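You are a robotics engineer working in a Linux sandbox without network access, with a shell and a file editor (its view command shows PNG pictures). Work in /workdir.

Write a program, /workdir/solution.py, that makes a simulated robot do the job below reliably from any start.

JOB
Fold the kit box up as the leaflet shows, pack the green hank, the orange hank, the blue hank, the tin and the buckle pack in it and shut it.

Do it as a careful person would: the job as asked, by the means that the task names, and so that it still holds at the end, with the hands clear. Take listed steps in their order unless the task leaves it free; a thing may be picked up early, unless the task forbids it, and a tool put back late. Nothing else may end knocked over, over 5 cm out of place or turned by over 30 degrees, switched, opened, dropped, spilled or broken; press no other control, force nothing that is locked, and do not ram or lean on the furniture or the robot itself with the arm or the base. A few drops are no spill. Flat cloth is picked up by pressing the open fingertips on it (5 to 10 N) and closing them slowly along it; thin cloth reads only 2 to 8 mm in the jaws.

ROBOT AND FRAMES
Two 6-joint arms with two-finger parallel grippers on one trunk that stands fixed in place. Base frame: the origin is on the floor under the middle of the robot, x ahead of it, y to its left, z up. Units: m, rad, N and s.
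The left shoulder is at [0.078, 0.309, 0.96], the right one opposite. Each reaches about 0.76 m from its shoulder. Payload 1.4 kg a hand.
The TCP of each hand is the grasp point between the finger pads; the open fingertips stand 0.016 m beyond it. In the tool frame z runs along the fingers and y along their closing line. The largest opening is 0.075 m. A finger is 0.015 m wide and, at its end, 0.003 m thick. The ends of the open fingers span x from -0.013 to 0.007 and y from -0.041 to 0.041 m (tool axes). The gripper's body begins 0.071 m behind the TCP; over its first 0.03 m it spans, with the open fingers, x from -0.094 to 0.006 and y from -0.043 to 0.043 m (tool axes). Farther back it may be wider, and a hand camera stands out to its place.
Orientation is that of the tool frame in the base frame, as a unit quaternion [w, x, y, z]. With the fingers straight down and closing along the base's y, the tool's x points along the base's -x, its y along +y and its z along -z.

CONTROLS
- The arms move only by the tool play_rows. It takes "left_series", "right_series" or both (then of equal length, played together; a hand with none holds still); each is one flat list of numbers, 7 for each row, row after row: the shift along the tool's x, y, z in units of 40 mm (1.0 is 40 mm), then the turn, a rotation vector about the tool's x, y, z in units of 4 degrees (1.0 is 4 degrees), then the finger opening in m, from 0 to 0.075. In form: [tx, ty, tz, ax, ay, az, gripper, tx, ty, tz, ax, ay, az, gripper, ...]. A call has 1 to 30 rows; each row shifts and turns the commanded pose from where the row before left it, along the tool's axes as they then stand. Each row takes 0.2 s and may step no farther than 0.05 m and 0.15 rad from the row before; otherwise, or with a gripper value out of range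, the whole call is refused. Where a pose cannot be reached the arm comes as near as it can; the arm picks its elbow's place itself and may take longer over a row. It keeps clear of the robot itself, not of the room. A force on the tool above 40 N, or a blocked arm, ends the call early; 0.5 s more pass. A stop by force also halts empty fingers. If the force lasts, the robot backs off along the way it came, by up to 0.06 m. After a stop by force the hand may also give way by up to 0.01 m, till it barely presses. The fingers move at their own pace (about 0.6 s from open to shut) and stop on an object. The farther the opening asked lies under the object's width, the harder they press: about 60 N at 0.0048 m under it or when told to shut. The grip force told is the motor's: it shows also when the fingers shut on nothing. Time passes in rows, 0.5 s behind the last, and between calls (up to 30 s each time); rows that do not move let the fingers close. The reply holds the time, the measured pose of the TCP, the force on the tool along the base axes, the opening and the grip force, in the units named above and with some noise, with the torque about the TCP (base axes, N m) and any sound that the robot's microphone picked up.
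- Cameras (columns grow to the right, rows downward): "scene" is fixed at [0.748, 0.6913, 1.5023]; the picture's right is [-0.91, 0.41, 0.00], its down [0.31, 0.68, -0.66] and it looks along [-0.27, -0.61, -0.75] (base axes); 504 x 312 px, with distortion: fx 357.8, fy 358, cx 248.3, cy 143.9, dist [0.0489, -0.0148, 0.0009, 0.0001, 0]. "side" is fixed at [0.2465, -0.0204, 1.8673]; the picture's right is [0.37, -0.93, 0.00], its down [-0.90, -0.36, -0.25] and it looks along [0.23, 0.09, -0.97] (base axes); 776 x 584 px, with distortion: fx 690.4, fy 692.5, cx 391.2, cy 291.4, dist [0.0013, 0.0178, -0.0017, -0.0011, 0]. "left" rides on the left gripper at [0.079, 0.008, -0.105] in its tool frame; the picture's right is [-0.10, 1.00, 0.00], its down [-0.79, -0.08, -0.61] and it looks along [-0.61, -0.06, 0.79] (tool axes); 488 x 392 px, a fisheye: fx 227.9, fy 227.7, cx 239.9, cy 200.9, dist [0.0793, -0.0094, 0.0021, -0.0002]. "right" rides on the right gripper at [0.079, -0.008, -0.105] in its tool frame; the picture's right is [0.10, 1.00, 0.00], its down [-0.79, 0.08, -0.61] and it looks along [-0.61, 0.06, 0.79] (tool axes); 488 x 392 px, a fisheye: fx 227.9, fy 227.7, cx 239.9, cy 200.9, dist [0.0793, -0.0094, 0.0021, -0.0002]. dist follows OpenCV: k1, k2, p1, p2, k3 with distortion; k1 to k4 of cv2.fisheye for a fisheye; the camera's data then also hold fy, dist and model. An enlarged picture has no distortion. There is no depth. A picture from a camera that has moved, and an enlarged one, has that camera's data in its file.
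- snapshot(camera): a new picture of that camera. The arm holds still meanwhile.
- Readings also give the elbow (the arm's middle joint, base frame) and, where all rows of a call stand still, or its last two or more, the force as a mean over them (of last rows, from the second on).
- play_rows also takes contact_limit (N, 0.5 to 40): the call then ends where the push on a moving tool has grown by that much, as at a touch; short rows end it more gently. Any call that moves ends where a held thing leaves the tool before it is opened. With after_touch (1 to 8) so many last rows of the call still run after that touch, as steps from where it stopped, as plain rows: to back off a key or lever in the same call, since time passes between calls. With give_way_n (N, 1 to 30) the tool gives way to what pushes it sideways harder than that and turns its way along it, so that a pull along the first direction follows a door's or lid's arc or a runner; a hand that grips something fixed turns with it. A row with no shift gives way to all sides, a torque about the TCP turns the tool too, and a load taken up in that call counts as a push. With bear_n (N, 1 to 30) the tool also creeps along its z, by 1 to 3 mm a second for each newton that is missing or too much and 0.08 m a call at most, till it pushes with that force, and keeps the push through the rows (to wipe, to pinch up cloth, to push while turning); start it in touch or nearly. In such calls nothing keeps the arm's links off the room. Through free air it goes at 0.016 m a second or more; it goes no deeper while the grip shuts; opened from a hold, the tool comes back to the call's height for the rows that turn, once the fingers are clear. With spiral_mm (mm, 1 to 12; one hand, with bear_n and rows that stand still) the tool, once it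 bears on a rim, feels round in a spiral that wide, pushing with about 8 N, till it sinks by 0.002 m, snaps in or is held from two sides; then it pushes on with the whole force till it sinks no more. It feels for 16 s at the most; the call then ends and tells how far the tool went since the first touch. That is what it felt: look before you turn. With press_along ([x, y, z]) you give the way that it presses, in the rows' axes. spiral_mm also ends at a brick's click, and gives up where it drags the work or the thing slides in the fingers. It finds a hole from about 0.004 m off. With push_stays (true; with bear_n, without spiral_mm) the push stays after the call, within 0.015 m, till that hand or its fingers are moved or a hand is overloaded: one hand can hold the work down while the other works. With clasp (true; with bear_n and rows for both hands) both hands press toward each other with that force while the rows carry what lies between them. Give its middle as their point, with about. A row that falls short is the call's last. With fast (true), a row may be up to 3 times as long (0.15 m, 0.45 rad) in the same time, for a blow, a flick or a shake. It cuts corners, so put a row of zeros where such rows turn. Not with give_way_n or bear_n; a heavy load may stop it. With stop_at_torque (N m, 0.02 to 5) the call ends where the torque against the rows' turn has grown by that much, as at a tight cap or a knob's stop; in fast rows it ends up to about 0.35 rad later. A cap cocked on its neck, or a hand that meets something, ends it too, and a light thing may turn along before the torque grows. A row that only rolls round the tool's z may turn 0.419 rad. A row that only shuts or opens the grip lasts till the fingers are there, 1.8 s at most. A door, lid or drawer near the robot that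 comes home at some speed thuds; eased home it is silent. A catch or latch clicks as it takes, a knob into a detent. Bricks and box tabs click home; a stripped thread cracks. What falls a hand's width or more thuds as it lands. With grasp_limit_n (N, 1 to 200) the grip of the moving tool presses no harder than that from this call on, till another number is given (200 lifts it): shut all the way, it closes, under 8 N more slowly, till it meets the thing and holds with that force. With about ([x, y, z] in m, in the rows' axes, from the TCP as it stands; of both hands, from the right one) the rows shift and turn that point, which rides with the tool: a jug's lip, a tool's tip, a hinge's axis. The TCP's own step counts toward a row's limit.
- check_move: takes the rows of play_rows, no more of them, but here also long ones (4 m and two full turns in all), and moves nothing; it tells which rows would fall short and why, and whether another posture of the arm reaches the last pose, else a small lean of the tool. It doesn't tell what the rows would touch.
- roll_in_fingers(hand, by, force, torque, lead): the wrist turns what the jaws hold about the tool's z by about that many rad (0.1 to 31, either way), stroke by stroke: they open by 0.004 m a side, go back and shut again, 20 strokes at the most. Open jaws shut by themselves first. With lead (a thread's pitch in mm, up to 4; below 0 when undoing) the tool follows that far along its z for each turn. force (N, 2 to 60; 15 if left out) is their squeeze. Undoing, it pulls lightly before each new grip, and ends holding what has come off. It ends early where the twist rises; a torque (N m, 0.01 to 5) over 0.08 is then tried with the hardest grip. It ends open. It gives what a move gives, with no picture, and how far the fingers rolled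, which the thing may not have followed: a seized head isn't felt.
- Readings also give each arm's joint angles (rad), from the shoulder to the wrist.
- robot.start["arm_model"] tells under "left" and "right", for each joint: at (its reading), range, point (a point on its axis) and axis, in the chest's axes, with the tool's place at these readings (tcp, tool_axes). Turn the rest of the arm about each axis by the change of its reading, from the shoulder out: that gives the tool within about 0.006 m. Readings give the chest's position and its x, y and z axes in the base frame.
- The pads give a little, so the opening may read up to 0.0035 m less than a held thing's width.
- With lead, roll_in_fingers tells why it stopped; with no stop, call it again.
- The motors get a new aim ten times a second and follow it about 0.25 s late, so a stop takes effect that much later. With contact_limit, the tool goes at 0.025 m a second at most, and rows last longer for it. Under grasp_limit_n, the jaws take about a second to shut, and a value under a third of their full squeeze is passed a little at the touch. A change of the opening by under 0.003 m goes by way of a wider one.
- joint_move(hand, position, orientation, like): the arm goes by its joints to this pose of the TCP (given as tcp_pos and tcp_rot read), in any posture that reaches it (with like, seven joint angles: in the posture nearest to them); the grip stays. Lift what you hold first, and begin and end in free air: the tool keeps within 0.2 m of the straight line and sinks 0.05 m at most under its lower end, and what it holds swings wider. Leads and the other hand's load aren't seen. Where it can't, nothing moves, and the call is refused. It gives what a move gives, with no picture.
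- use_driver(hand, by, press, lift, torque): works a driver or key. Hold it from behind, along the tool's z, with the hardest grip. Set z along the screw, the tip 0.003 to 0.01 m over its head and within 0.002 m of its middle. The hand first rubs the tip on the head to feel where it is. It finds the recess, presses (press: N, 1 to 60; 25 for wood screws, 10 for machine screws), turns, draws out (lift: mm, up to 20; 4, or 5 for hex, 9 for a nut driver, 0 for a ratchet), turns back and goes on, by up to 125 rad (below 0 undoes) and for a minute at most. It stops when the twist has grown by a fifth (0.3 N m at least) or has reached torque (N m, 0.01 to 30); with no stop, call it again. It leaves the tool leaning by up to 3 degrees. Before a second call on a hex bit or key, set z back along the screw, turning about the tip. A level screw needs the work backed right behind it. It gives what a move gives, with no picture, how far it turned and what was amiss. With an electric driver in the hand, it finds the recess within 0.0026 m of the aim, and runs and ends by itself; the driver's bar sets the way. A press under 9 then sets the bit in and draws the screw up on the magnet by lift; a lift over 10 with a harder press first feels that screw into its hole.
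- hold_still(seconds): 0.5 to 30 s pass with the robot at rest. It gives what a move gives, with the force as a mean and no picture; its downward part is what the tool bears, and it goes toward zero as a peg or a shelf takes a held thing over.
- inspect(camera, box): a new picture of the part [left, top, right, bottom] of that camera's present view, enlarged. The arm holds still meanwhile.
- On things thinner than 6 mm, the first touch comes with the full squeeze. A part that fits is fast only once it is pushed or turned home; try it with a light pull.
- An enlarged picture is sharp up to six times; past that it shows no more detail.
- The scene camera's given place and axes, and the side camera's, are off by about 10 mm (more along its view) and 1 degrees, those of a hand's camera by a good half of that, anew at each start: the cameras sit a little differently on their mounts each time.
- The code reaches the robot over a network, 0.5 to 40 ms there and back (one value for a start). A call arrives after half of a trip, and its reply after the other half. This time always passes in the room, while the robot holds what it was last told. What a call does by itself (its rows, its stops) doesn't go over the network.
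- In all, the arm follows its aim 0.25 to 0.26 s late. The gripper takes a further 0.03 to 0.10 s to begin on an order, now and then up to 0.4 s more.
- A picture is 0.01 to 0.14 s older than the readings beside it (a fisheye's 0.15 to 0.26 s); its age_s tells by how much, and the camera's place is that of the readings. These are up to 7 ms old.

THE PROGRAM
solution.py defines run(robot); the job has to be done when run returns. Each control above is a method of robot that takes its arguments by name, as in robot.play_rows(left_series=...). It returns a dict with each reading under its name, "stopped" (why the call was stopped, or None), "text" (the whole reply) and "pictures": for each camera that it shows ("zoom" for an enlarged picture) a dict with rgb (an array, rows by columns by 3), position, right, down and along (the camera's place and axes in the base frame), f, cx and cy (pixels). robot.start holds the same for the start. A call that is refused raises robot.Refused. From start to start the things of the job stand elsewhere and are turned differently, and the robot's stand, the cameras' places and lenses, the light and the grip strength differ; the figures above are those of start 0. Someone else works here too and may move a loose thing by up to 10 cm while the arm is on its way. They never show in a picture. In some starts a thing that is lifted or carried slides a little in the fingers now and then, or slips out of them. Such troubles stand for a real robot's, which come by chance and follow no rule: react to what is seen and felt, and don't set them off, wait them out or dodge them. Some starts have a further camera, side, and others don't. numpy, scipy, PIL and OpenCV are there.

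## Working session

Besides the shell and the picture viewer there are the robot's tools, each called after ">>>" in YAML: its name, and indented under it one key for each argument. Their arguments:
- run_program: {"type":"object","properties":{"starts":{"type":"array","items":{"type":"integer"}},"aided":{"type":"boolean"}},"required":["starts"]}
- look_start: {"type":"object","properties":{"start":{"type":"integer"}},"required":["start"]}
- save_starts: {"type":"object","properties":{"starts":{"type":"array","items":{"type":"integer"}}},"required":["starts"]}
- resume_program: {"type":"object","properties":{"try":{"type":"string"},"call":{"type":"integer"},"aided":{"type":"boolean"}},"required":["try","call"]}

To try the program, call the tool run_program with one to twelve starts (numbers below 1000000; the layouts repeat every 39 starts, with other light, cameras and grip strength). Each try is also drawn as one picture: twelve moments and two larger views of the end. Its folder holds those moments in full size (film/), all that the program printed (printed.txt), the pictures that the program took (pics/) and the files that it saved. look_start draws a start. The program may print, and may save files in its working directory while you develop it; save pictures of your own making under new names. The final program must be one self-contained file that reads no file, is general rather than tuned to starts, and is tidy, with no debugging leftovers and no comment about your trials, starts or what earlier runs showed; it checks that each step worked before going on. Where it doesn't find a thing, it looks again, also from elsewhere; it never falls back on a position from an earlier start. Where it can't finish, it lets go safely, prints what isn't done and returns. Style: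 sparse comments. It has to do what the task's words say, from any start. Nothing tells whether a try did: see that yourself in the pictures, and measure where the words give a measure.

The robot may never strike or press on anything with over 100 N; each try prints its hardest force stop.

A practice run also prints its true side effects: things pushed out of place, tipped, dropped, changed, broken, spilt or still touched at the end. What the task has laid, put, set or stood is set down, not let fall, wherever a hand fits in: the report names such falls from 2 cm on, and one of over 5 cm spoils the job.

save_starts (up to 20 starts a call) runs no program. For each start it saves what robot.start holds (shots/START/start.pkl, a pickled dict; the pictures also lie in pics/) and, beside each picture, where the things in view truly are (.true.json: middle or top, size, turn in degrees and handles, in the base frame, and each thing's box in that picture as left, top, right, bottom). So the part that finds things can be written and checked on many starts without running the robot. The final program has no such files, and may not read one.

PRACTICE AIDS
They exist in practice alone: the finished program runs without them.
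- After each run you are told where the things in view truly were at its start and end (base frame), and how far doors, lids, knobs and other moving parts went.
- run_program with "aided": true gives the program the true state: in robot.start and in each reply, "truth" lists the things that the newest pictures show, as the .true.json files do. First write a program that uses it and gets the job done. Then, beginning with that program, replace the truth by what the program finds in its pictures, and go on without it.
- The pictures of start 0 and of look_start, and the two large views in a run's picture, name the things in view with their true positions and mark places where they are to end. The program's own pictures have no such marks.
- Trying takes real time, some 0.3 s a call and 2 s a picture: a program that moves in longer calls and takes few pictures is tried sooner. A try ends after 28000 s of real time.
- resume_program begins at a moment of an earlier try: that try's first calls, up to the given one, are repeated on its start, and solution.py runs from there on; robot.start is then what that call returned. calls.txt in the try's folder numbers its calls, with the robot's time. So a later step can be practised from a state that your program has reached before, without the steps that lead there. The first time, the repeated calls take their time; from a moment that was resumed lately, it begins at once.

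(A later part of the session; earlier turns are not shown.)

```bash
cd /workdir; cat src/d_rig.py; cat src/c_x_scene.py
```

```text
# An aim for a hand: the TCP's true pose, the opening, and the force and torque that the tool is to exert.
Key = namedtuple("Key", "p R width push", defaults=(None, np.zeros(6)))
STIFFNESS = np.array([80, 80, 80, 10, 10, 10.0])
FRICTION_LAG = np.array([0.005, 0.014, 0.009, 0.006, 0.008, 0.008])
DOWN = axes(-EZ, EY)
TABLE_TOP = (np.eye(3), EZ * (TABLE - 0.5), np.array([2, 2, 0.5]))
TRUNK = [(np.eye(3), np.array([0, 0, 0.86]), np.array([0.158, 0.45, 0.06]))]
TRUNK += [(np.eye(3), np.array([0.06, y, 1]), np.array([0.075, 0.06, 0.12])) for y in (-0.3, 0.3)]
TRUNK += [(np.eye(3), np.array([0, 0, 0.96]), np.array([0.158, 0.18, 0.05]))]
FOREARM, FINGERS = 7, 6


def other(hand):
    return HANDS[hand == "left"]


def raised(key, height):
    return Key(key.p + EZ * height, key.R, key.width)


def led(lead, step):
    """The lead that overcomes the joints' friction after a step."""
    return np.clip(lead + 3 * step, -FRICTION_LAG, FRICTION_LAG)


def between(a, b, step=0.06):
    return np.linspace(a, b, int(abs(b - a).max() / step) + 2)


def gap_by_pose(ours, theirs):
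    """The gap between two sets of spheres at each pair of their poses."""
    (a, r), (b, s) = ours, theirs
    return (norm(a[:, :, None] - b[:, None], axis=3) - r[:, None] - s).min((1, 2))


def sphere_gap(ours, theirs):
    """The least gap between two sets of spheres, at any of their poses."""
    (a, r), (b, s) = ours, theirs
    return (cdist(a.reshape(-1, 3), b.reshape(-1, 3)) - np.tile(r, len(a))[:, None] - np.tile(s, len(b))).min()


class Rig:
    """Moves the arms along joint paths, leading the soft joints by their friction and by the force wanted."""

    def __init__(self, robot):
        self.robot = robot
        chest = np.array(robot.start["chest position"])
        self.arms = {h: Arm(robot.start["arm_model"][h], chest) for h in HANDS}
        self.world = World(self.arms)
        self.q, self.furniture, self.loose, self.astray, self.laden = {}, [], {}, set(), set()
        self.clicked = False
        self.note(robot.start)
        self.aim = dict(self.q)
        self.lead, self.bend, self.push = ({h: np.zeros(6) for h in HANDS} for _ in range(3))
        self.width = {h: min(OPEN, robot.start[h + "_width"]) for h in HANDS}

    def note(self, reply):
        self.reply = reply
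        self.clicked |= any(line.startswith("heard") and "click" in line for line in reply.get("text", "").split("\n"))
        for h in HANDS:
            R = Rotation.from_quat(np.roll(reply[h + "_tcp_rot"], -1)).as_matrix()
            self.q[h] = self.arms[h].refine(reply[h + "_tcp_pos"], R, np.array(reply[h + "_joint angles"])[JOINTS])

    def pose(self, hand):
        return self.world.tool(hand, self.q[hand])

    def tip(self, hand):
        p, R = self.pose(hand)
        return p + R[:, 2] * TIP

    def opening(self, hand):
        return self.reply[hand + "_width"]

    def wait(self, seconds):
        self.note(self.robot.hold_still(seconds=seconds))

    def steady(self, hand):
        """Waits while an outstretched arm sways, since a picture is older than its readings."""
        for _ in range(4 if self.q[hand][2] < 1.25 else 0):
            before = self.pose(hand)[0]
            self.wait(0.5)
            if norm(self.pose(hand)[0] - before) < 0.002:
                break

    def view(self, hand):
        self.steady(hand)
        picture = self.robot.snapshot(camera=hand)["pictures"][hand]
        p, R = self.arms[hand].fk(self.q[hand])
        far = other(hand)
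        centres, radii = self.world.spheres(far, self.q[far], self.opening(far))
        held = self.tip(hand) + np.outer((-0.025, 0, 0.025)[:3 * (hand in self.laden)], R[:, 0]) - R[:, 2] * 0.01
        return {**picture, "hand": hand, "q": self.q[hand], "mount": R.T @ (picture["position"] - p),
                "arm": (np.vstack([centres[0], held]), np.r_[radii + 0.006, [0.028] * len(held)]),
                "opening": self.opening(hand),
                "axes": R.T @ np.c_[picture["right"], picture["down"], picture["along"]]}

    def sent(self, hand):
        return self.aim[hand] + self.lead[hand] + self.bend[hand]

    def bending(self, hand, q, push):
        return self.arms[hand].jacobian(q)[2].T @ push / STIFFNESS if push.any() else np.zeros(6)

    def series(self, hand, Q, widths):
        poses = [self.arms[hand].fk(q) for q in Q]
        return np.array([[*(R.T @ (b - a) / 0.04), *(logm(R.T @ B) / rad(4)), np.clip(w, 0, OPEN)]
                         for (a, R), (b, B), w in zip(poses, poses[1:], widths)]).round(5)

    def send(self, sent, widths, **options):
        """Plays the steps between these joint aims, split where they are too long for a row."""
        scale = 3 if options.get("fast") else 1
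        while len(next(iter(widths.values()))):
            rows = {h: self.series(h, sent[h][:31], widths[h]) for h in sent}
            long = np.flatnonzero(np.any([(norm(r[:, :3], axis=1) > 1.24 * scale) |
                                          (norm(r[:, 3:6], axis=1) > 2.13 * scale) for r in rows.values()], 0))
            if len(long):
                sent = {h: np.insert(Q, long + 1, (Q[long] + Q[long + 1]) / 2, 0) for h, Q in sent.items()}
                widths = {h: np.insert(w, long, w[long]) for h, w in widths.items()}
                continue
            try:
                self.note(self.robot.play_rows(**{h + "_series": r.ravel().tolist() for h, r in rows.items()}, **options))
            except self.robot.Refused as refusal:
                self.halt(rows, Stopped(refusal))
            if self.reply["stopped"]:
                self.halt(HANDS, Stopped(self.reply["stopped"]))
            if "short" in self.reply["text"]:
                self.halt(rows, Short("an arm fell short of its aim"))
            sent, widths = {h: Q[30:] for h, Q in sent.items()}, {h: w[30:] for h, w in widths.items()}

    def halt(self, hands, why):
        log("WHY", [l for l in self.reply["text"].split("\n") if not l.startswith(("left", "right", "chest", "t:")) or "short" in l])
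        for h in hands:
            self.aim[h] = self.q[h]
            self.lead[h], self.bend[h], self.push[h] = np.zeros((3, 6))
            self.astray.add(h)
        raise why

    def miss(self, hand):
        """How far the tool stands from its aim."""
        return norm(self.arms[hand].fk(self.aim[hand])[0] - self.arms[hand].fk(self.q[hand])[0])

    def realign(self, hand):
        """After a stop the arm's command is unknown; a joint move in free air sets it anew."""
        p, R = self.arms[hand].fk(self.sent(hand))
        with suppress(self.robot.Refused):
            self.note(self.robot.joint_move(hand=hand, position=p.tolist(), like=np.insert(self.q[hand], 2, 0).tolist(),
                                            orientation=np.roll(Rotation.from_matrix(R).as_quat(), 1).tolist()))
            self.astray.discard(hand)
            self.wait(0.5)

    def play(self, paths, **options):
        """Plays each hand's rows of joint angles, opening and push."""
        count = max(map(len, paths.values()))
        sent, widths = {}, {}
        for h, path in paths.items():
            path = path + path[-1:] * (count - len(path))
            sent[h], widths[h] = [self.sent(h)], np.array([row[1] for row in path], float)
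            for q, self.width[h], self.push[h] in path:
                self.lead[h] = led(self.lead[h], q - self.aim[h])
                self.aim[h], self.bend[h] = q, self.bending(h, q, self.push[h])
                sent[h].append(self.sent(h))
        self.send({h: np.array(Q) for h, Q in sent.items()}, widths, **options)

    def line(self, hand, keys, speed=0.12, spin=0.5):
        """Rows along straight pieces through the keys."""
        q, width, push, rows = self.aim[hand], self.width[hand], self.push[hand], []
        p, R = self.world.tool(hand, q)
        for key in keys:
            twist, before, after = logm(key.R @ R.T), width, width if key.width is None else key.width
            seconds = max(norm(key.p - p) / speed, norm(twist) / spin, norm(key.push - push) / 25)
            n = max(1, round(seconds / 0.2 + 0.3))
            for s in np.arange(1, n + 1) / n:
                q = self.world.readings(hand, p + (key.p - p) * s, expm(twist * s) @ R, q)
                wanted = before + (after - before) * s
                if s == 1 or min(abs(wanted - width), abs(wanted - after)) > 0.0032:
                    width = wanted
                rows.append((q, width, push + (key.push - push) * s))
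            p, R, push = key.p, key.R, key.push
        return rows

    def steps(self, hand, keys):
        """One row for each key."""
        q, rows = self.aim[hand], []
        for key in keys:
            q = self.world.readings(hand, key.p, key.R, q)
            rows.append((q, key.width, key.push))
        return rows

    def move(self, hand, keys, speed=0.12, spin=0.5, rest=0, **options):
        rows = self.line(hand, keys, speed, spin)
        self.play({hand: rows + rows[-1:] * rest}, **options)

    def let_go(self, hand):
        """Eases a hand's push and lifts it straight up."""
        here = Key(*self.world.tool(hand, self.aim[hand]))
        self.move(hand, [here, raised(here, 0.07)], 0.2, rest=2)

    def settle(self, hand, tolerance=0.0015):
        """Trims the lead until the arm, in free air, stands at its aim."""
        for _ in range(2):
            if self.miss(hand) < tolerance:
                return
            before, miss, lead = self.sent(hand), self.aim[hand] - self.q[hand], self.lead[hand]
            trimmed = np.where(miss * lead > 0, lead + 0.8 * miss, np.sign(miss) * FRICTION_LAG * 0.8)
            self.lead[hand] = np.where(abs(miss) < 0.0012, lead, trimmed).clip(-2 * FRICTION_LAG, 2 * FRICTION_LAG)
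            self.send({hand: np.array([before, self.sent(hand)])}, {hand: np.array([self.width[hand]])})

    def obstacles(self):
        return [TABLE_TOP, *self.furniture, *self.loose.values()]

    def clearance(self, hand, Q, width, blocks):
        centres, radii = self.world.spheres(hand, Q, width, hand in self.laden)
        return np.c_[each_gap(blocks, centres, radii), gaps(TRUNK, centres[:, FOREARM:], radii[FOREARM:]) + 0.015]

    def apart(self, left, right, widths=(OPEN, OPEN)):
        """The gap between the arms at each pair of joint angles, truly and as the robot reckons it."""
        arms = list(zip(HANDS, (left, right), widths))
        return np.minimum(gap_by_pose(*(self.world.spheres(h, Q, w) for h, Q, w in arms)),
                          gap_by_pose(*(self.arms[h].spheres(Q, w) for h, Q, w in arms)))

    def bodies(self, hand, Q, width):
        """An arm's true spheres at the joint readings Q[0], followed by those of its commands Q[1]."""
        true, radii = self.world.spheres(hand, Q[0], width)
        return np.vstack([true, self.arms[hand].spheres(Q[1], width)[0]]), radii

    def solve(self, hand, key):
        e = self.world.errors(hand)
        return self.world.readings(hand, key.p, key.R, self.arms[hand].ik(key.p - e[10:13], key.R)[0][0] - e[:6])

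    def parked(self, hand):
        side = 1 if hand == "left" else -1
        return Key(np.array([0.33, side * 0.32, TABLE + 0.23]), turn(EY, -15) @ DOWN)

    def lifted(self, hand, q):
        """The postures in reach that hold the hand higher."""
        p, R = self.arms[hand].fk(q)
        shifts = [EZ * z - R[:, 2] * z / 2 for z in (0.03, 0.06, 0.1)] + [EZ * 0.02 - R[:, 2] * 0.1]
        Q, room = self.arms[hand].ik(p + shifts, [R] * 4)
        return list(Q[room > 0.02 + max(0, self.world.errors(hand)[3]) * (Q[:, 3] > 1.35)])

    def route(self, hand, goal, width, alone):
        """The shortest clear way to these joint angles, as a chain of postures."""
        start, blocks, far = self.aim[hand], self.obstacles() + slabs(self.world.places()), other(hand)

        def lifted(q):
            return [[]] + [[above] for above in self.lifted(hand, q)]

        def cost(chain):
            return sum(abs(b - a).max() + 0.1 for a, b in zip(chain, chain[1:]))

        def clearance(Q):
            gap, poses = self.clearance(hand, Q, width, blocks), {hand: Q, far: self.aim[far]}
            return np.c_[gap, self.apart(poses["left"], poses["right"], (width, width))] if alone else gap

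        park = self.solve(hand, self.parked(hand))
        middles = [[], [(start + goal) / 4 + park / 2], [np.r_[park[:5], (start[5] + goal[5]) / 2]], [park]]
        chains = [[start, *a, *m, *b, goal] for a in lifted(start) for m in middles for b in lifted(goal)]
        ends = clearance(np.array([start, goal]))
        best = -1, None
        for chain in sorted(chains, key=cost):
            Q = np.vstack([between(a, b) for a, b in zip(chain, chain[1:])])
            kept = (ends - 0.003 + 0.05 * abs(Q[:, None] - [start, goal]).max(2)[..., None]).min(1)
            slack = (clearance(Q) - np.minimum(kept, kept.min(1, keepdims=True).clip(0.014, 0.035))).min()
            if slack >= 0:
                return chain
            best = max(best, (slack, chain), key=lambda pair: pair[0])
        if best[0] < -0.02:
            raise Trouble(f"no clear way for the {hand} hand")
        return best[1]

    def pace(self, hand, chain, speed):
        rows = []
        for a, b in zip(chain, chain[1:]):
            steps = self.series(hand, np.linspace(a, b, 9), np.zeros(8))
            n = max(norm(steps[:, :3], axis=1).max(), norm(steps[:, 3:6], axis=1).max() / 2) * 8 / speed
            rows += list(np.linspace(a, b, int(n) + 2)[1:])
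        return rows

    def in_reach(self, timed, skip=0):
        """Whether the robot, which keeps clear of itself, would follow these joint paths, apart from their first rows."""
        rows = {}
        for h, Q in timed.items():
            leads = list(itertools.accumulate(np.diff([self.aim[h], *Q], axis=0), led, initial=self.lead[h]))
            picks = np.linspace(0, len(Q) - 1, min(len(Q), 30)).round().astype(int)
            sent = np.vstack([self.sent(h), (Q + leads[1:])[picks]])
            rows[h + "_series"] = self.series(h, sent, [self.width[h]] * 30).ravel().tolist()
        try:
            text = self.robot.check_move(**rows)["text"]
        except self.robot.Refused:
            return True
        if "short" in text: log("check", skip, text[:300])
        return all(int(row) <= skip for row in re.findall(r"short: row (?:\d+, )*(\d+)", text))

    def allows(self, hand, keys):
        """Whether the robot would follow these keys, coming from the parking places."""
        timed = {h: list(np.linspace(self.aim[h], self.solve(h, self.parked(h)), 4)[1:]) for h in HANDS}
        Q = [q + self.bending(hand, q, key.push) for key in keys for q in [self.solve(hand, key)]]
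        timed[hand] += [*np.linspace(timed[hand][-1], [Q[0], *self.lifted(hand, Q[0])][-1], 4)[1:], *Q]
        timed[other(hand)] += timed[other(hand)][-1:] * (3 + len(Q))
        return self.in_reach({h: np.array(way) for h, way in timed.items()}, 6)

    def vet(self, hand, keys):
        """Makes sure, before anything is touched, that the robot will follow these keys."""
        Q = [q + self.bending(hand, q, push) for q, _, push in self.steps(hand, keys)]
        if not self.in_reach({hand: np.array(Q)}):
            raise Barred("the robot is in its own way")

    def travel(self, goals, speed, checked=True):
        """Takes the hands to these keys, together or one behind the other; tells whether there was a way."""
        for h in sorted(self.astray & set(goals)):
            self.realign(h)
        widths = {h: self.width[h] if h not in goals or goals[h].width is None else goals[h].width for h in HANDS}
        ways = {h: [self.aim[h]] for h in HANDS}
        for h, key in goals.items():
            chain = self.route(h, self.solve(h, key), max(widths[h], self.width[h]), len(goals) == 1)
            ways[h] = self.pace(h, chain, speed)
        for wait, first in [(0, "left"), *itertools.product((3, 6, 12, 30) * (len(goals) - 1), HANDS)]:
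            late = other(first)
            timed = {first: ways[first], late: [self.aim[late]] * min(wait, len(ways[first])) + ways[late]}
            count = max(map(len, timed.values()))
            timed = {h: np.array(Q + Q[-1:] * (count + 2 - len(Q))) for h, Q in timed.items()}
            gap = self.apart(*(timed[h] + self.bend[h] for h in HANDS), [widths[h] for h in HANDS])
            clear = len(goals) == 1 or gap.min() > min(0.02, gap[0] - 0.004, gap[-1] - 0.004)
            if clear and (not checked or self.in_reach({h: timed[h] for h in goals})):
                paths = {h: [(q, widths[h], np.zeros(6)) for q in timed[h]] for h in goals}
                try:
                    self.play(paths, fast=speed > 1, **({} if self.laden else {"grasp_limit_n": 200}))
                except Short:
                    return False
                for h in goals:
                    if self.miss(h) > 0.014:
                        self.realign(h)
                return True
        return False

    def go(self, goals, speed=1.6):
        """Takes the hands through free air to these keys, if need be by way of their parking places."""
        for h in goals:
            if self.push[h].any():
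                self.let_go(h)
        if self.travel(goals, speed):
            return
        log("detour", list(goals))
        waiting = list(goals)
        for checked in (True, True, False):
            waiting = [h for h in waiting if not self.travel({h: self.parked(h)}, speed, checked)]
        if not self.travel(goals, speed):
            raise Barred("the robot is in its own way")

    def rate(self, hand, keys, blocks, beside=None):
        """The joint readings and commands for these keys, and their margin to limits and obstacles (1 is ample)."""
        arm, e = self.arms[hand], self.world.errors(hand)
        true, room = arm.ik([k.p - e[10:13] for k in keys], [k.R for k in keys])
        if room.min() < -0.05:
            return None, room.min() - 1
        bend = np.array([self.bending(hand, q, k.push) for q, k in zip(true, keys)])
        sent = true - e[:6] + bend
        room = min(room.min() + 0.05, (sent - arm.limits[:, 0]).min(), (arm.limits[:, 1] - sent).min())
        width = max(k.width or 0 for k in keys)
        Q = np.stack([true - e[:6], sent])
        centres, radii = self.bodies(hand, Q, width)
        gap = min(gaps(blocks, centres[:len(keys), :-FINGERS - 2], radii[:-FINGERS - 2]).min(),
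                  gaps(self.furniture, centres[:len(keys)], radii).min(),
                  gaps(TRUNK, centres[:, FOREARM:], radii[FOREARM:]).min() - 0.007)
        if beside is not None:
            theirs = self.bodies(other(hand), np.broadcast_to(beside, Q.shape), 0)
            gap = min(gap, gap_by_pose(self.bodies(hand, Q, min(width, 0.05)), theirs).min() - 0.012)
        return Q, min((room - 0.04) / 0.2, gap / 0.02, 1)


# Length, width and height of the things to pack.
THINGS = {"green hank": mm([93, 28, 20]), "orange hank": mm([93, 28, 20]), "blue hank": mm([93, 28, 20]),
          "tin": mm([41, 41, 18]), "buckle pack": mm([52, 36, 18])}
LEAFLET, LEAFLET_LEAN = mm([410, 290]), 25
Place = namedtuple("Place", "score xy yaw")


def hues(image):
    """For each coloured thing, where a balanced picture shows its colour."""
    r, g, b = np.moveaxis(image + 0.01, 2, 0)
    return {"green hank": (g > 0.97 * r) & (g > 1.2 * b) & (g < 0.55), "blue hank": (b > 1.35 * r) & (b > 1.25 * g),
            "orange hank": (r > 1.55 * g) & (g > 1.45 * b), "buckle pack": (r > 1.6 * g) & (g < 1.3 * b)}


def board(foot):
    """The leaflet as a block, from the place of its foot."""
    R = turn(EZ, foot.yaw) @ turn(EY, LEAFLET_LEAN)
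    return R, np.r_[foot.xy, TABLE] + R @ [0.02, 0, LEAFLET[1] / 2], np.r_[0.02, LEAFLET / 2]


def veil(camera, block, margin):
    """The pixels that a block hides."""
    R, middle, half = block
    corners = np.array(list(itertools.product((-1, 1), repeat=3))) * (half + margin) @ R.T + middle
    points = np.vstack([np.linspace(a, b, 6) for a, b in itertools.combinations(corners, 2)])
    pixels = project(camera, points[unit(points - camera["position"]) @ camera["along"] > 0.1])
    mask = np.zeros(camera["rgb"].shape[:2], np.uint8)
    if len(pixels) > 2:
        cv2.fillConvexPoly(mask, cv2.convexHull(pixels.clip(-9999, 9999).astype(np.int32)), 1)
    return mask


def past_fingers(camera, image):
    """The pixels that the camera's own hand leaves free."""
    spheres = hand_spheres(camera.get("opening", OPEN))
    spheres = spheres[spheres[:, 0] < 0]
    near = uncovered(placed(camera, camera["mount"], camera["axes"]), spheres[:, :3], spheres[:, 3] * 1.7 + 0.002) == 0
    dark = (image.mean(2) < 0.62) & (np.ptp(image, axis=2) < 0.1) & ~hues(image)["green hank"]
    return 1 - cv2.dilate((near & dark).astype(np.uint8), np.ones((9, 9), np.uint8))


class Chart:
    """Hand pictures redrawn from above on a level plane; rows run along x."""

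    def __init__(self, cameras, bounds, cell, height, blocks=()):
        self.low, self.cell = np.array(bounds[0]), cell
        self.x, self.y = (np.arange(low, high, cell) for low, high in zip(*bounds))
        self.points = np.dstack(np.meshgrid(self.x, self.y, TABLE + height, indexing="ij"))
        self.images, self.seen = [], []
        for camera in cameras:
            image = balanced(camera)
            clear = uncovered(camera, *camera["arm"]) & past_fingers(camera, image)
            for block in blocks:
                clear &= 1 - veil(camera, block, 0.012)
            rays, pixels = unit(self.points - camera["position"]), project(camera, self.points)
            self.images.append(sample(image, pixels))
            self.seen.append((sample(clear * np.float32(1), pixels) > 0.9) & (rays @ camera["along"] > 0.55))
            self.seen[-1] = self.seen[-1] * np.float32(rays[..., 2] ** 2)

    def mean(self, feature):
        """A feature's mean over the pictures that show each cell, the steep views counting most."""
        return sum(feature(image) * seen for image, seen in zip(self.images, self.seen)) / (sum(self.seen) + 0.02)

    def cells(self, points):
        return (np.asarray(points)[..., :2] - self.low) / self.cell

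    def covered(self, places, margin):
        """The cells under the card, and within a margin of it."""
        mask = np.zeros(self.points.shape[:2], np.uint8)
        for name, (R, t) in places.items():
            cv2.fillPoly(mask, [self.cells(RINGS[name] @ R.T + t)[:, ::-1].round().astype(np.int32)], 1)
        return cv2.distanceTransform(1 - mask, cv2.DIST_L2, 3) * self.cell <= margin

    def match(self, labels, pattern, reach, yaws):
        """The places at which a pattern, given as weights at points in its own frame, fits best for each yaw."""
        steps = np.arange(-int(reach / self.cell), int(reach / self.cell) + 1) * self.cell
        grid, found = np.dstack(np.meshgrid(steps, steps, indexing="ij")), []
        for yaw in yaws:
            kernel = pattern(grid @ turn(EZ, yaw)[:2, :2]).astype(np.float32)
            scores = cv2.filter2D(labels.astype(np.float32), -1, kernel, borderType=cv2.BORDER_CONSTANT)
            i, j = np.unravel_index(scores.argmax(), scores.shape)
            found.append(Place(scores[i, j] / kernel[kernel > 0].sum(), np.array([self.x[i], self.y[j]]), yaw))
        return sorted(found, key=lambda place: -place.score)


def find_card(cameras, angles, yaws):
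    """The likely places of the box, best first."""
    plan = Chart([], [(-0.4, -0.4), (0.4, 0.4)], 0.004, 0)
    shape = plan.covered(fold(angles), 0) * np.float32(1.5) - 0.5 * plan.covered(fold(angles), 0.025)
    chart = Chart(cameras, WORKTOP - [(0.06, 0), (0, 0)], 0.006, CARD)
    return chart.match(chart.mean(card_map), lambda p: sample(shape.astype(np.float32), plan.cells(p)[..., ::-1]),
                       0.38, yaws)


def find_table(cameras, places):
    """The table's front right and back left corners: the first steps in colour that run all along it."""
    chart, bounds = Chart(cameras, WORKTOP, 0.003, 0), WORKTOP.copy()
    seen = (sum(chart.seen) > 0.1) & ~chart.covered(places, 0.02)

    def edge(axis, band, places, order):
        def step(image):
            image = cv2.GaussianBlur(image, (0, 0), 1)
            return abs(np.roll(image, 2, axis) - np.roll(image, -2, axis)).max(2) / (image.max(2) + 0.05)

        steps = cv2.dilate(np.moveaxis(chart.mean(step), axis, 0), np.ones((3, 1), np.uint8))[:, band]
        known = np.moveaxis(seen, axis, 0)[:, band]
        strength = np.array([np.percentile(row[k], 20) if k.sum() > 50 else 0 for row, k in zip(steps, known)])
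        for i in order:
            if strength[i] > (0.09, 0.05)[axis] and strength[i] >= strength[max(0, i - 3):i + 4].max():
                return places[i]
        return places[order[-1]]

    band = (chart.x > 0.34) & (chart.x < 0.75)
    bounds[0, 1] = edge(1, band, chart.y, np.flatnonzero(chart.y < -0.35)[:2:-1])
    bounds[1, 1] = edge(1, band, chart.y, np.flatnonzero(chart.y > 0.35)[:-3])
    band = (chart.y > bounds[0, 1]) & (chart.y < bounds[1, 1])
    bounds[0, 0] = edge(0, band, chart.x, np.flatnonzero(chart.x < max(0.18, places["base"][1][0] - 0.08))[:2:-1])
    return bounds


def find_leaflet(cameras, table, places):
    """The place of the leaflet's foot: a thin dark line on the table, with drawings of the card behind it."""
    chart = Chart(cameras, [(0.42, table[0, 1] + 0.03), (1.0, table[1, 1] - 0.03)], 0.003, 0)

    def line(image):
        light = cv2.GaussianBlur(image.mean(2), (0, 0), 1)
        before = np.roll(light, 6, 0)
        return ((np.minimum(before, np.roll(light, -4, 0)) - light) * 8 * (before > 0.7)).clip(0, 1)

    def pattern(p):
        return (abs(p[..., 0]) < 0.004) * np.sign(LEAFLET[0] / 2 - abs(p[..., 1])) * (abs(p[..., 1]) < 0.25)

    free = ~chart.covered(places, 0.012)
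    drawn = (chart.mean(lambda image: card_map(image) > 0) > 0.6) & free
    near = cv2.distanceTransform((~drawn).astype(np.uint8), cv2.DIST_L2, 3) * chart.cell < 0.13
    return chart.match(chart.mean(line) * (free & near), pattern, 0.25, np.arange(-30, 31, 2))[0]


def find_thing(cameras, name, bounds, blocks, others, floor):
    """The place of a thing: by its colour, or for the tin by its lid's rim and label, apart from the others."""
    length, width, height = THINGS[name]
    if name == "tin":
        return find_rim(Chart(cameras, bounds, 0.002, floor + height, blocks), width / 2, others)

    def pattern(p):
        along, across = abs(p[..., 0]), abs(p[..., 1])
        if "hank" in name:
            beyond = np.hypot(np.maximum(along - (length - width) / 2, 0), across) - width / 2
            return (beyond < 0) * (along > 0.013) - 0.5 * (beyond > 0.002) * (beyond < 0.012)
        beyond = np.maximum(along - length / 2, across - width / 2)
        return (beyond < 0) - 0.5 * (beyond > 0.002) * (beyond < 0.012)

    chart = Chart(cameras, bounds, 0.002, floor + 0.55 * height, blocks)
    labels = chart.mean(lambda image: hues(image)[name] * 1.25 - 0.25)
    best = chart.match(labels, pattern, 0.06, range(0, 180, 15))[0]
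    return chart.match(labels, pattern, 0.06, best.yaw + np.arange(-9, 10, 3))[0]


def disc(size):
    return cv2.getStructuringElement(cv2.MORPH_ELLIPSE, (size, size))


def find_rim(chart, radius, others):
    ways = rad(np.arange(0, 360, 15))
    ways = np.c_[np.cos(ways), np.sin(ways)]

    def rim(image):
        light = cv2.GaussianBlur(image.mean(2), (0, 0), 0.6)
        slope, shifts = np.dstack(np.gradient(light)), (ways * radius / chart.cell).round().astype(int)
        grey = (np.ptp(image, axis=2) < 0.12) & (light > 0.35)
        fits = [np.roll((abs(slope @ way) - abs(slope @ (way[::-1] * [1, -1])) / 2).clip(-0.02, 0.04), -shift, (0, 1))
                for way, shift in zip(ways, shifts)]
        cord = sum(mask for name, mask in hues(image).items() if "hank" in name)
        plain = (cv2.blur(grey * np.float32(1), (13, 13)) > 0.8) & (cv2.blur(cord.astype(np.float32), (19, 19)) < 0.08)
        filled = cv2.morphologyEx(light, cv2.MORPH_CLOSE, disc(3))
        label = (cv2.morphologyEx(filled, cv2.MORPH_TOPHAT, disc(11)) / (filled + 0.05) / 0.15).clip(0, 1) * grey
        return (np.mean(fits, 0) / 0.075 + 1.1 * cv2.filter2D(label, -1, disc(15) / disc(15).sum())) * plain

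    chart.seen = [cv2.erode(seen, np.ones((15, 15), np.uint8)) for seen in chart.seen]
    free = gaps(others, chart.points.reshape(-1, 1, 3), radius / 2).reshape(chart.points.shape[:2]) > 0
    return chart.match(chart.mean(rim) * free, lambda p: norm(p, axis=2) < 0.003, 0.004, [0])[0]
```

```bash
cd /workdir; cat src/f_fold.py | sed -n 1,420p
```

```text
# A way to do something: its cost, the hand, a function that gives its keys, and the stroke it belongs to.
Plan = namedtuple("Plan", "cost hand keys stroke", defaults=(None,))
# For each wall that lies flat at first: its height, and the middle and half length of its straight edge (mm).
WALLS = {"side": (53, 0, 55), "wing": (45, 227, 22), "flap": (45.4, 0, 55), "top": (58.5, 0, 22), "wall": (51.6, 0, 22)}
FRONT = ("front wall", "wall top", "inner wall")
LID = ("back wall", "lid", "flap", "left wing", "right wing")
SIDES, WINGS = ("left side", "right side"), ("left wing", "right wing")
EARS = [f"{side} {end} ear" for end in ("front", "back") for side in ("left", "right")]
HEEL = mm([-94, 0, -87])
PIN_FORCE, PIN_GRIP, HOLD_FORCE = 25, 15, 18
GRIP_FOLD, MOST_GAP = 132, 0.08


def fingertip(point, R, width=0.0, force=np.zeros(3), offset=np.zeros(3)):
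    """The key that puts the middle of the fingertips, or the place that far beside it, at a point."""
    lever = R[:, 2] * TIP + offset
    return Key(point - lever, R, width, np.r_[force, np.cross(lever, force)])


def landing(key, force=2.0):
    """The last keys of a soft descent onto something firm."""
    free = [raised(key, height) for height in (0.016, 0.01, 0.005, 0)]
    return free + [free[-1]._replace(push=np.r_[0, 0, -force * share, 0, 0, 0]) for share in (0.5, 1)]


def backed(key, distance):
    return Key(key.p - key.R[:, 2] * distance, key.R, key.width)


def upright(yaw, lean=0, toward=EX):
    """A hand that points down, turned by yaw, its wrist leaning toward a direction."""
    return turn(np.cross(EZ, toward), lean) @ turn(EZ, yaw) @ DOWN


def abreast(point, R, edges, out):
    """Shifts the shut fingers' tip along a level direction until the hand just touches one of these edges."""
    spheres = hand_spheres(0.0)
    d = (point + (spheres[:, :3] - EZ * TIP) @ R.T)[:, None] - np.array(edges)
    half = (spheres[:, 3:] - 0.002) ** 2 - d[..., 2] ** 2
    return point + out * np.where(half > 0, np.sqrt(abs(half)) - d @ out, -0.01).max()


STANCES = [(lean, upright(yaw, lean, turn(EZ, way) @ EX)) for yaw in range(0, 360, 30)
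           for lean, way in [(0, 0), *itertools.product((15, 30), range(0, 360, 90))]]


def crease_frame(world, name, along):
    """A place on a flat panel's crease, the way out from it, and the height of the wall beyond."""
    (R, t), panel = world.frame(), PANELS[name]
    height, middle, half = mm(WALLS[name.split()[-1]])
    origin = panel.pivot * [1, 1, 0] + abs(panel.axis) * (middle + along * half)
    return R @ origin + t, R @ np.cross(EZ, panel.axis), height


class Stroke:
    """One finger pins the card behind a crease; the other grips the wall's edge and lifts it as the hand tilts.

    Once the wall stands steeply between the fingers, the edge slides on the pad and the closing grip folds it over.
    """

    def __init__(self, world, name, along, flip, lean, tilt):
        self.world, self.name, self.along, self.flip, self.lean, self.tilt = world, name, along, flip, lean, tilt
        self.height, angles = crease_frame(world, name, along)[2], world.angles()
        start = angles[name] + (angles["inner wall"] if name == "wall top" else 0)
        self.first = np.interp(start, (6, 16), (-2.5, 2))
        self.reach = self.height * np.cos(rad(start)) + CARD / 2 * np.sin(rad(start))
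        self.rise = self.height * np.sin(rad(start)) - CARD / 2
        self.pin = 0.003 if name == "inner wall" else np.clip(OPEN - self.reach - 0.007, 0.009, 0.04)
        self.open = min(OPEN, self.reach + self.pin + 0.012)
        self.shut = max(0.004, self.pin * np.sin(rad(GRIP_FOLD)) / np.sin(rad(GRIP_FOLD - tilt)))

    def stuck_angle(self, tilt):
        shift = self.pin * (np.sin(rad(tilt)) - np.sin(rad(self.first))) - self.reach * np.sin(rad(self.first))
        return tilt + deg(np.arcsin(min(1, (self.rise + CARD / 2 + shift) / self.height)))

    def slides(self, tilt):
        return self.stuck_angle(tilt) - tilt > 45

    def span(self, tilt):
        stuck = self.pin * np.cos(rad(tilt)) + self.height * np.cos(rad(self.stuck_angle(tilt) - tilt))
        return self.shut if self.slides(tilt) and tilt > 0.6 * self.tilt else stuck

    def key(self, tilt, span, width=None, up=0.0, back=0.0, force=PIN_FORCE, heel=0.0):
        crease, out, _ = crease_frame(self.world, self.name, self.along)
        closing = out * np.cos(rad(tilt)) + EZ * np.sin(rad(tilt))
        tool = turn(closing, self.lean) @ axes(out * np.sin(rad(tilt)) - EZ * np.cos(rad(tilt)), closing * self.flip)
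        point = crease - out * self.pin + EZ * (CARD + up) - tool[:, 2] * back
        key = fingertip(point, tool, span if width is None else width, -EZ * force, -closing * span / 2)
        share = heel * (self.rise < 0.005)
        return key._replace(push=key.push + np.r_[0, 0, 0, np.cross(closing * span * share, -EZ * force)])

    def keys(self):
        return [self.key(self.first, self.open, up=self.rise + 0.025, force=0), self.key(self.first, self.open),
                *(self.key(t, self.span(t)) for t in (self.tilt / 2, self.tilt)),
                self.key(self.tilt * 0.6, self.open, back=0.05, force=0)]


class Folder(Rig):
    def __init__(self, robot):
        super().__init__(robot)
        self.chosen, self.shunned = [], []

    def look(self, hand, view=None):
        """Brings the box's model up to date with a new picture."""
        view = view or self.view(hand)
        matched = self.world.fit(view)
        self.seen(view, matched)
        if matched < 0.5 and self.world.overlap(view)[0] > (0.1 if matched > 0.3 else 0.03):
            raise Lost("the box is not as expected")
        return view

    def check(self, hand):
        """A last look before a plan is carried out."""
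        before = self.world.x[BOX:].copy()
        view = self.look(hand)
        if (abs(self.world.x[BOX:] - before) > [0.025, 0.025, 0.12] + [rad(17)] * len(CREASES)).any():
            raise Moved("the box is not as it seemed")
        return view

    def measure(self, hand, name, low, high):
        """Looks for a crease's angle anywhere in this range, if need be again from higher up."""
        for again in (False, True):
            if again:
                self.move(hand, [raised(Key(*self.world.tool(hand, self.aim[hand])), 0.035)], rest=2)
            view = self.view(hand)
            self.world.fit(view)
            angle, lead = self.world.gauge(view, name, np.arange(low, high, 3))
            log("gauge", name, angle, round(lead))
            if lead > 10:
                if abs(angle - self.angle(name)) > 5:
                    self.world.expect(name, angle, 3)
                break
        self.look(hand, view)

    def angle(self, name):
        return self.world.angles()[name]

    def bent(self):
        """The angle between the front wall and the inner wall."""
        return self.angle("wall top") + self.angle("inner wall")

    def seen(self, view, matched):
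        pass

    def trace(self, *_):
        pass

    @contextmanager
    def touching(self, hand):
        """Work on the card, which may shift it; after a stop the hand eases its grip and draws back."""
        entry = self.aim[hand]
        try:
            yield
        except Stopped as why:
            log("stopped", why)
            self.trace("stop", None)
            self.shunned += self.chosen
            self.withdraw(hand, [entry, *self.lifted(hand, entry)[:2]][-1])
            self.free_hands()
            self.world.loosen(0.015, 5)
        self.world.loosen(0.004, 1.2)

    def free_hands(self):
        for hand in sorted(HANDS, key=lambda h: (h not in self.astray, self.push[h].any())):
            with suppress(Trouble):
                if hand in self.astray or self.push[hand].any():
                    self.withdraw(hand)

    def withdraw(self, hand, *on):
        q, width = self.q[hand], min(OPEN, self.opening(hand) + 0.02)
        chain = [q, *self.lifted(hand, q)[:2][-1:], *on]
        way = [q] * 4 + self.pace(hand, chain, 0.6) + chain[-1:] * 2
        self.play({hand: [(q, width, np.zeros(6)) for q in way]})
        if hand in self.astray:
            self.realign(hand)

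    def at(self, x, y, z):
        """A point given in mm in the box's frame."""
        R, t = self.world.frame()
        return R @ mm([x, y, z]) + t

    def borne(self, point):
        return point[0] > self.world.table[0, 0] + 0.012

    def blocks(self, *without):
        return self.obstacles() + slabs({n: p for n, p in self.world.places().items() if n not in without})

    def ranked(self, plans, blocks, beside=None):
        """The plans that keep clear of joint limits and obstacles, best first, each with its joint angles."""
        waiting = []
        for plan in sorted(plans, key=lambda plan: plan.cost):
            while waiting and waiting[0][0].cost <= plan.cost:
                yield waiting.pop(0)
            Q, margin = self.rate(plan.hand, plan.keys(), blocks, beside)
            if margin > 0:
                travel = abs(Q[0, 0] - self.aim[plan.hand]).max()
                failures = sum(hand == plan.hand and abs(q - Q[0, 0]).max() < 0.2 for hand, q in self.shunned)
                waiting.append((plan._replace(cost=plan.cost + 2 * (1 - margin) + 0.2 * travel + failures), Q))
                waiting.sort(key=lambda entry: entry[0].cost)
        yield from waiting

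    def adopt(self, plan):
        """Asks the robot whether it would follow a plan, and notes its start, so that another is preferred if it fails."""
        self.chosen.append((plan.hand, self.solve(plan.hand, plan.keys()[0])))
        if not self.allows(plan.hand, plan.keys()):
            del self.chosen[:-1]
            raise Barred("the robot is in its own way")
        return plan

    def choose(self, plans, blocks, what, beside=None):
        for plan, _ in self.ranked(plans, blocks, beside):
            return self.adopt(plan)
        raise OutOfReach(f"no way to reach {what}")

    def lift_edge(self, name):
        plans = []
        for along, flip, lean, tilt in itertools.product((0, -1, 1), (1, -1), (0, -20, 20), (48, 41, 34, 27, 20)):
            stroke = Stroke(self.world, name, along, flip, lean, tilt)
            wanted = 34 if name != "inner wall" and (stroke.rise < 0.005 or stroke.pin > 0.032) else 48
            cost = abs(tilt - wanted) / 12 + 0.2 * abs(along) + abs(lean) / (25 if name in WINGS else 50)
            crease, out, _ = crease_frame(self.world, name, along)
            if self.borne(crease - out * stroke.pin):
                plans += [Plan(cost, hand, stroke.keys, stroke) for hand in HANDS]
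        _, hand, _, stroke = self.choose(plans, self.blocks(name), f"the {name}")
        self.go({hand: stroke.keys()[0], other(hand): self.parked(other(hand))})
        self.check(hand)
        self.vet(hand, stroke.keys())
        first, slides = stroke.first, stroke.slides(stroke.tilt)
        angle = 0.54 * (120 if slides else stroke.stuck_angle(stroke.tilt)) - 4
        back = stroke.tilt if slides else next(t for t in np.arange(first, 50) if stroke.stuck_angle(t) > angle)
        tilts = [*np.linspace(first, stroke.tilt, 5), *[stroke.tilt] * 9, *np.linspace(stroke.tilt, back, 5)[1:]]
        grip, wide = partial(stroke.key, first, stroke.span(first), 0.02, force=24), stroke.open
        with self.touching(hand):
            self.move(hand, [*landing(stroke.key(first, wide, force=0)), stroke.key(first, wide, force=24, heel=0.35),
                             grip(heel=0.35)], rest=4, grasp_limit_n=14)
            self.trace("gripped", hand, stroke)
            if self.opening(hand) > stroke.span(first) + 0.002:
                self.move(hand, [grip(heel=0.15)], rest=3)
                self.trace("eased", hand)
            keys = [stroke.key(t, stroke.span(t), stroke.shut, force=PIN_FORCE - 4 * (i > 13)) for i, t in enumerate(tilts)]
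            keys += [stroke.key(back, wide, force=force) for force in (20, 18, 10, 0)]
            self.play({hand: self.steps(hand, keys)}, grasp_limit_n=PIN_GRIP, fast=True)
            self.move(hand, [stroke.key(back, wide, back=0.035, force=0), stroke.key(15, OPEN, up=0.07, force=0)],
                      0.2, 0.7, rest=2)
        if name == "wall top":
            self.world.expect(name, 0.3 * angle, 3)
            self.world.expect("inner wall", 0.7 * angle, 10)
            self.look(hand)
        else:
            self.decide(hand, [{name: (angle, 12)}, {name: (self.angle(name) + 3, 5)}])
        self.trace("after", hand)
        if name == "flap" and self.angle(name) > 40:
            # Seen at a slant, a low flap can pass for a steep one.
            self.world.loosen(0.008, 1)
            self.world.unsettle(name, 12)
            self.go({hand: self.overlook(hand, 270, 140)})
            self.measure(hand, name, 0, 100)
            self.trace("confirmed", hand)

    def holds(self, spots):
        """Plans to press the card down at one of these spots (mm)."""
        def keys(spot, R):
            return [fingertip(self.at(*spot, 3), R, force=-EZ * HOLD_FORCE)]

        return [Plan(0.15 * i + lean / 60, hand, partial(keys, spot, R))
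                for i, spot in enumerate(spots) if self.borne(self.at(*spot, 0))
                for lean, R in STANCES for hand in HANDS]

    def partners(self, plans):
        """The feasible plans with their spheres; the fingers above their tips have to be clear too."""
        blocks, found = self.blocks(), []
        for plan, Q in self.ranked(plans, blocks):
            centres, radii = self.bodies(plan.hand, Q, 0.0)
            if gaps(blocks, centres[:1, -8:-4], radii[-8:-4])[0] > 0.006:
                found.append((plan, (centres, radii)))
        return found

    def partner(self, hand, Q, partners):
        """The cheapest partner that keeps clear of this hand's postures, with its cost."""
        spheres, best = self.bodies(hand, Q, 0.05), (np.inf, None)
        for plan, theirs in partners:
            if plan.hand != hand and plan.cost < best[0]:
                gap = sphere_gap(spheres, theirs)
                cost = plan.cost + max(0, 2 - gap / 0.015)
                if gap > 0.008 and cost < best[0]:
                    best = cost, plan
        return best

    def pair(self, plans, blocks, spots, what):
        """The best plan for which the other hand can hold the card down, and that hold."""
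        holds, best = self.partners(self.holds(spots)), (np.inf, None, None)
        for plan, Q in itertools.islice(self.ranked(plans, blocks), 40):
            if plan.cost > best[0]:
                break
            cost, hold = self.partner(plan.hand, Q, holds)
            if plan.cost + cost < best[0]:
                best = plan.cost + cost, plan, hold
        if best[1] is None:
            raise OutOfReach(f"no way to reach {what} with both hands")
        return self.adopt(best[1]), self.adopt(best[2])

    def assisted(self, plans, blocks, spots, what):
        """Takes a hand to the start of the best plan, with the other one pressing the card down."""
        for holder in (h for h in HANDS if self.push[h].any()):
            tip = self.tip(holder)
            if min(norm(self.at(*spot, 3) - tip) for spot in spots) < 0.025:
                beside = np.array([[self.aim[holder]], [self.sent(holder)]])
                for plan, _ in self.ranked([p for p in plans if p.hand != holder and p.cost < 1], blocks, beside):
                    self.go({plan.hand: self.adopt(plan).keys()[0]})
                    self.check(plan.hand)
                    self.vet(plan.hand, plan.keys())
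                    return plan
            self.let_go(holder)
        plan, hold = self.pair(plans, blocks, spots, what)
        self.go({hold.hand: raised(hold.keys()[0], 0.07), plan.hand: plan.keys()[0]})
        self.check(hold.hand)
        self.vet(plan.hand, plan.keys())
        pressed = hold.keys()[0]
        self.move(hold.hand, [*landing(pressed), pressed], 0.15)
        self.world.loosen(0.002, 0.5)
        self.check(plan.hand)
        return plan

    def overfold_keys(self, name, goal, along, R, straighten, extra=0):
        """The shut fingers push a half raised wall over, and follow it as it springs back."""
        crease, out, height = crease_frame(self.world, name, along)
        start, righting = self.angle(name), straighten * np.cross(EZ, R[:, 2])

        def key(angle, gap=0.0, radial=0.0, tangential=0.0):
            a, tool = rad(angle), expm(righting * np.clip((angle - 70) / 60, 0, 1)) @ R
            up, on = out * np.cos(a) + EZ * np.sin(a), EZ * np.cos(a) - out * np.sin(a)
            lap = min(0.017, height * np.sin(rad(min(start, 90))) - 0.003)
            beside = height * up + tool[:, 2] * lap + out * (0.008 + gap)
            over = (height - lap + 0.002) * up - on * (0.004 + gap)
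            share = np.clip((angle - 80) / 40, 0, 1)
            point = crease + EZ * CARD / 2 + beside * (1 - share) + over * share
            return fingertip(point, tool, 0.0, on * tangential - up * radial)

        first = key(start, 0.012)
        keys = [key(a, 0, np.interp(a, (15, 45, 90, 130, 160), (9, 5, 0, 0, 1)) + extra / 5,
                    np.interp(a, (15, 45, 120, 160), (2, 4, 5.5, 10)) + extra)
                for a in np.interp(range(8), (0, 3, 7), (start, max(start, 80), goal))]
        back = np.linspace(goal, max(0.56 * goal - 3, start) - 18, 4)
        last = key(back[3], 0.006)
        return [raised(first, 0.04), first, *keys, key(back[1]), key(back[2]), last, raised(last, 0.05)]

    def wall_angle(self, hand, name):
        """A wall's angle, as told by the fingertips that press on it; 0 if they are off it."""
        crease, out, height = crease_frame(self.world, name, 0)
        tip = self.tip(hand) - crease - EZ * CARD / 2
        return deg(np.arctan2(tip[2], tip @ out)) * (np.hypot(tip[2], tip @ out) < height + 0.005)

    def overfold(self, name, goal, hold, firmly=False):
        """Gives the angle that was felt; firmly, the push grows until the goal is felt."""
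        s, start, out = np.sign(PANELS[name].pivot[0]), self.angle(name), crease_frame(self.world, name, 0)[1]
        spots = [(-20 * s, 45), (-20 * s, -45), (-55 * s, 0), (0, 115)] if name in SIDES else \
            [(-20 * s, 160), (-55 * s, 200), (-20 * s, 250), (40, 160), (-40, 160)]
        plans = [Plan(lean / 25 + 0.2 * abs(along) + (1 - straighten) * 4, hand,
                      partial(self.overfold_keys, name, goal, along, R, straighten * (R[:, 2] @ out > -0.2)))
                 for hand in HANDS for lean, R in STANCES for along in (0, -1, 1) for straighten in (1, 0.5)]
        plan = self.assisted(plans, self.blocks(*riders(name)), spots, f"the {name}")
        hand, keys, felt = plan.hand, plan.keys(), 0
        log("overfold", name, goal, hand, round(plan.cost, 2), plan.keys.args[2], plan.keys.args[3][:, 2], plan.keys.args[4])
        with self.touching(hand):
            self.move(hand, keys[1:-4], 0.08, rest=1 if firmly else hold)
            if firmly:
                for extra in np.arange(1.5, 14, 1.5):
                    self.trace("push %.0f" % self.wall_angle(hand, name), hand)
                    harder = plan.keys(extra)[-5]
                    if not 0 < self.wall_angle(hand, name) < goal - 2 or self.strains(hand, harder):
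                        break
                    self.move(hand, [harder], rest=1)
                self.wait(hold / 5)
            felt = self.wall_angle(hand, name)
            self.trace("over %.0f" % felt, None)
            self.move(hand, keys[-4:], 0.1, rest=2)
        self.world.expect(name, max(0.58 * (felt or goal) - 3, start), 15 if not felt else 8 if felt > 1.2 * start else 3)
        for ear in riders(name)[1:] if firmly else ():
            self.world.expect(ear, -22, 15)
        self.look(hand)
        if not 0 < felt < 172:
            self.measure(hand, name, 0, 115)
        self.trace("after", hand)
        return felt

    def strains(self, hand, key):
        """Whether the push of this key would bend the wrist more than the robot allows."""
        q = self.aim[hand]
        return abs(q + self.bending(hand, q, key.push) - self.q[hand])[3:].max() > rad(17)

    def twist_keys(self, name, flip, outward, sideways):
        """One finger backs the side from within, next to the crease, while the other bends the ear in."""
        (R, t), angles, panel = self.world.frame(), self.world.angles(), PANELS[name]
        s, end = np.sign(panel.outline[0])
        tilt = R @ turn(EX, -end * outward) @ turn(EY, sideways) @ R.T

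        def key(ear, gap):
            places = fold({panel.parent: min(angles[panel.parent], 83), name: ear}, R, t)
            (E, a), (F, b) = places[panel.parent], places[name]
            backing, bending = E @ mm([s * 143, end * 70, 3 + gap]) + a, F @ mm([s * 143, end * 121, -gap]) + b
            tool = axes(-tilt[:, 2], flip * (bending - backing))
            width = min(OPEN, abs(tool[:, 1] @ (bending - backing)))
            return fingertip((backing + bending) / 2, tool, width, offset=tool @ [-0.003, 0, -0.011])

        first, last = key(angles[name], 17 + abs(sideways) / 7), key(30, 15)
        return [backed(first, 0.045), first, *(key(ear, 8) for ear in (20, 45, 70)), last, backed(last, 0.04)]

    def sweep_keys(self, name, flip, outward, sideways):
        """The inner finger sweeps an ear round; then the pair pinches it against the side."""
        (R, t), angles, panel = self.world.frame(), self.world.angles(), PANELS[name]
        s, end = np.sign(panel.outline[0])

        def key(ear, side, radius, width, share, force=0):
            E, shift = fold({panel.parent: side, name: ear}, R, t)[name]
            tool = R @ turn(EX, -end * outward * share) @ turn(EY, sideways) @ axes(-EZ, flip * s * EX)
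            body = 8 * abs(np.sin(rad(ear))) + 7 * max(0, np.cos(rad(ear)))
            radius += 8 * max(0, np.cos(rad(ear))) * (flip * s * end > 0)
            point = E @ mm([s * 122, end * (78.3 + radius), -body]) + shift
```

```bash
cd /workdir; ls -d tries/11* 2>/dev/null | head -50; ls; cat dev/sm.py; grep -h "grip\b\|carried\|down" tries/113*/printed.txt 2>/dev/null | head -80
```

```text
LAST
__pycache__
build.py
dev
my
pics
runs
shots
solution.py
src
start0
# short summary of runs: milestones, troubles
import sys,glob,re
for d in sorted(glob.glob('/workdir/runs/%s*'%sys.argv[1])):
    out=[]; t=0; acts=[]
    for l in open(d+'/log.txt'):
        w=l.split()
        if not w: continue
        if w[0].isdigit(): t=int(w[0])
        if w[0]=='stroke': acts.append('s')
        elif w[0] in('overfold','slide','lift','roll','raise','pack','lid'): acts.append({'overfold':'o','slide':'S','lift':'L','roll':'R','raise':'U','pack':'p','lid':'D'}[w[0]])
        elif len(w)>1 and w[1]=='twist': acts.append('t')
        elif len(w)>2 and w[1]=='ear' and w[2]!='left': acts.append('w')
        elif w[0]=='keep' and len(w)>2:
            n=l.split('KEEP')[-1].split(' t ')[0].split(); out.append('%s[%s]%d#%s'%(''.join(x[0] for x in n) if len(n)>1 else n[0][:5],''.join(acts),t,w[-1])); acts=[]
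        elif w[0]=='WHY': out.append('<stop@%d %s>'%(t,re.sub(r".*stopped in|\(the readings.*|the force on the tool passed its limit at|; the commanded.*",'',l.strip())[:70]))
        elif w[0] in('TROUBLE','GAVE','ALL','realign') or 'Error' in l or l.startswith('  File'): out.append('<%s@%d>'%(l.strip()[:110],t))
    print(d[14:],' '.join(out),''.join(acts),'end',t,'\n')
```

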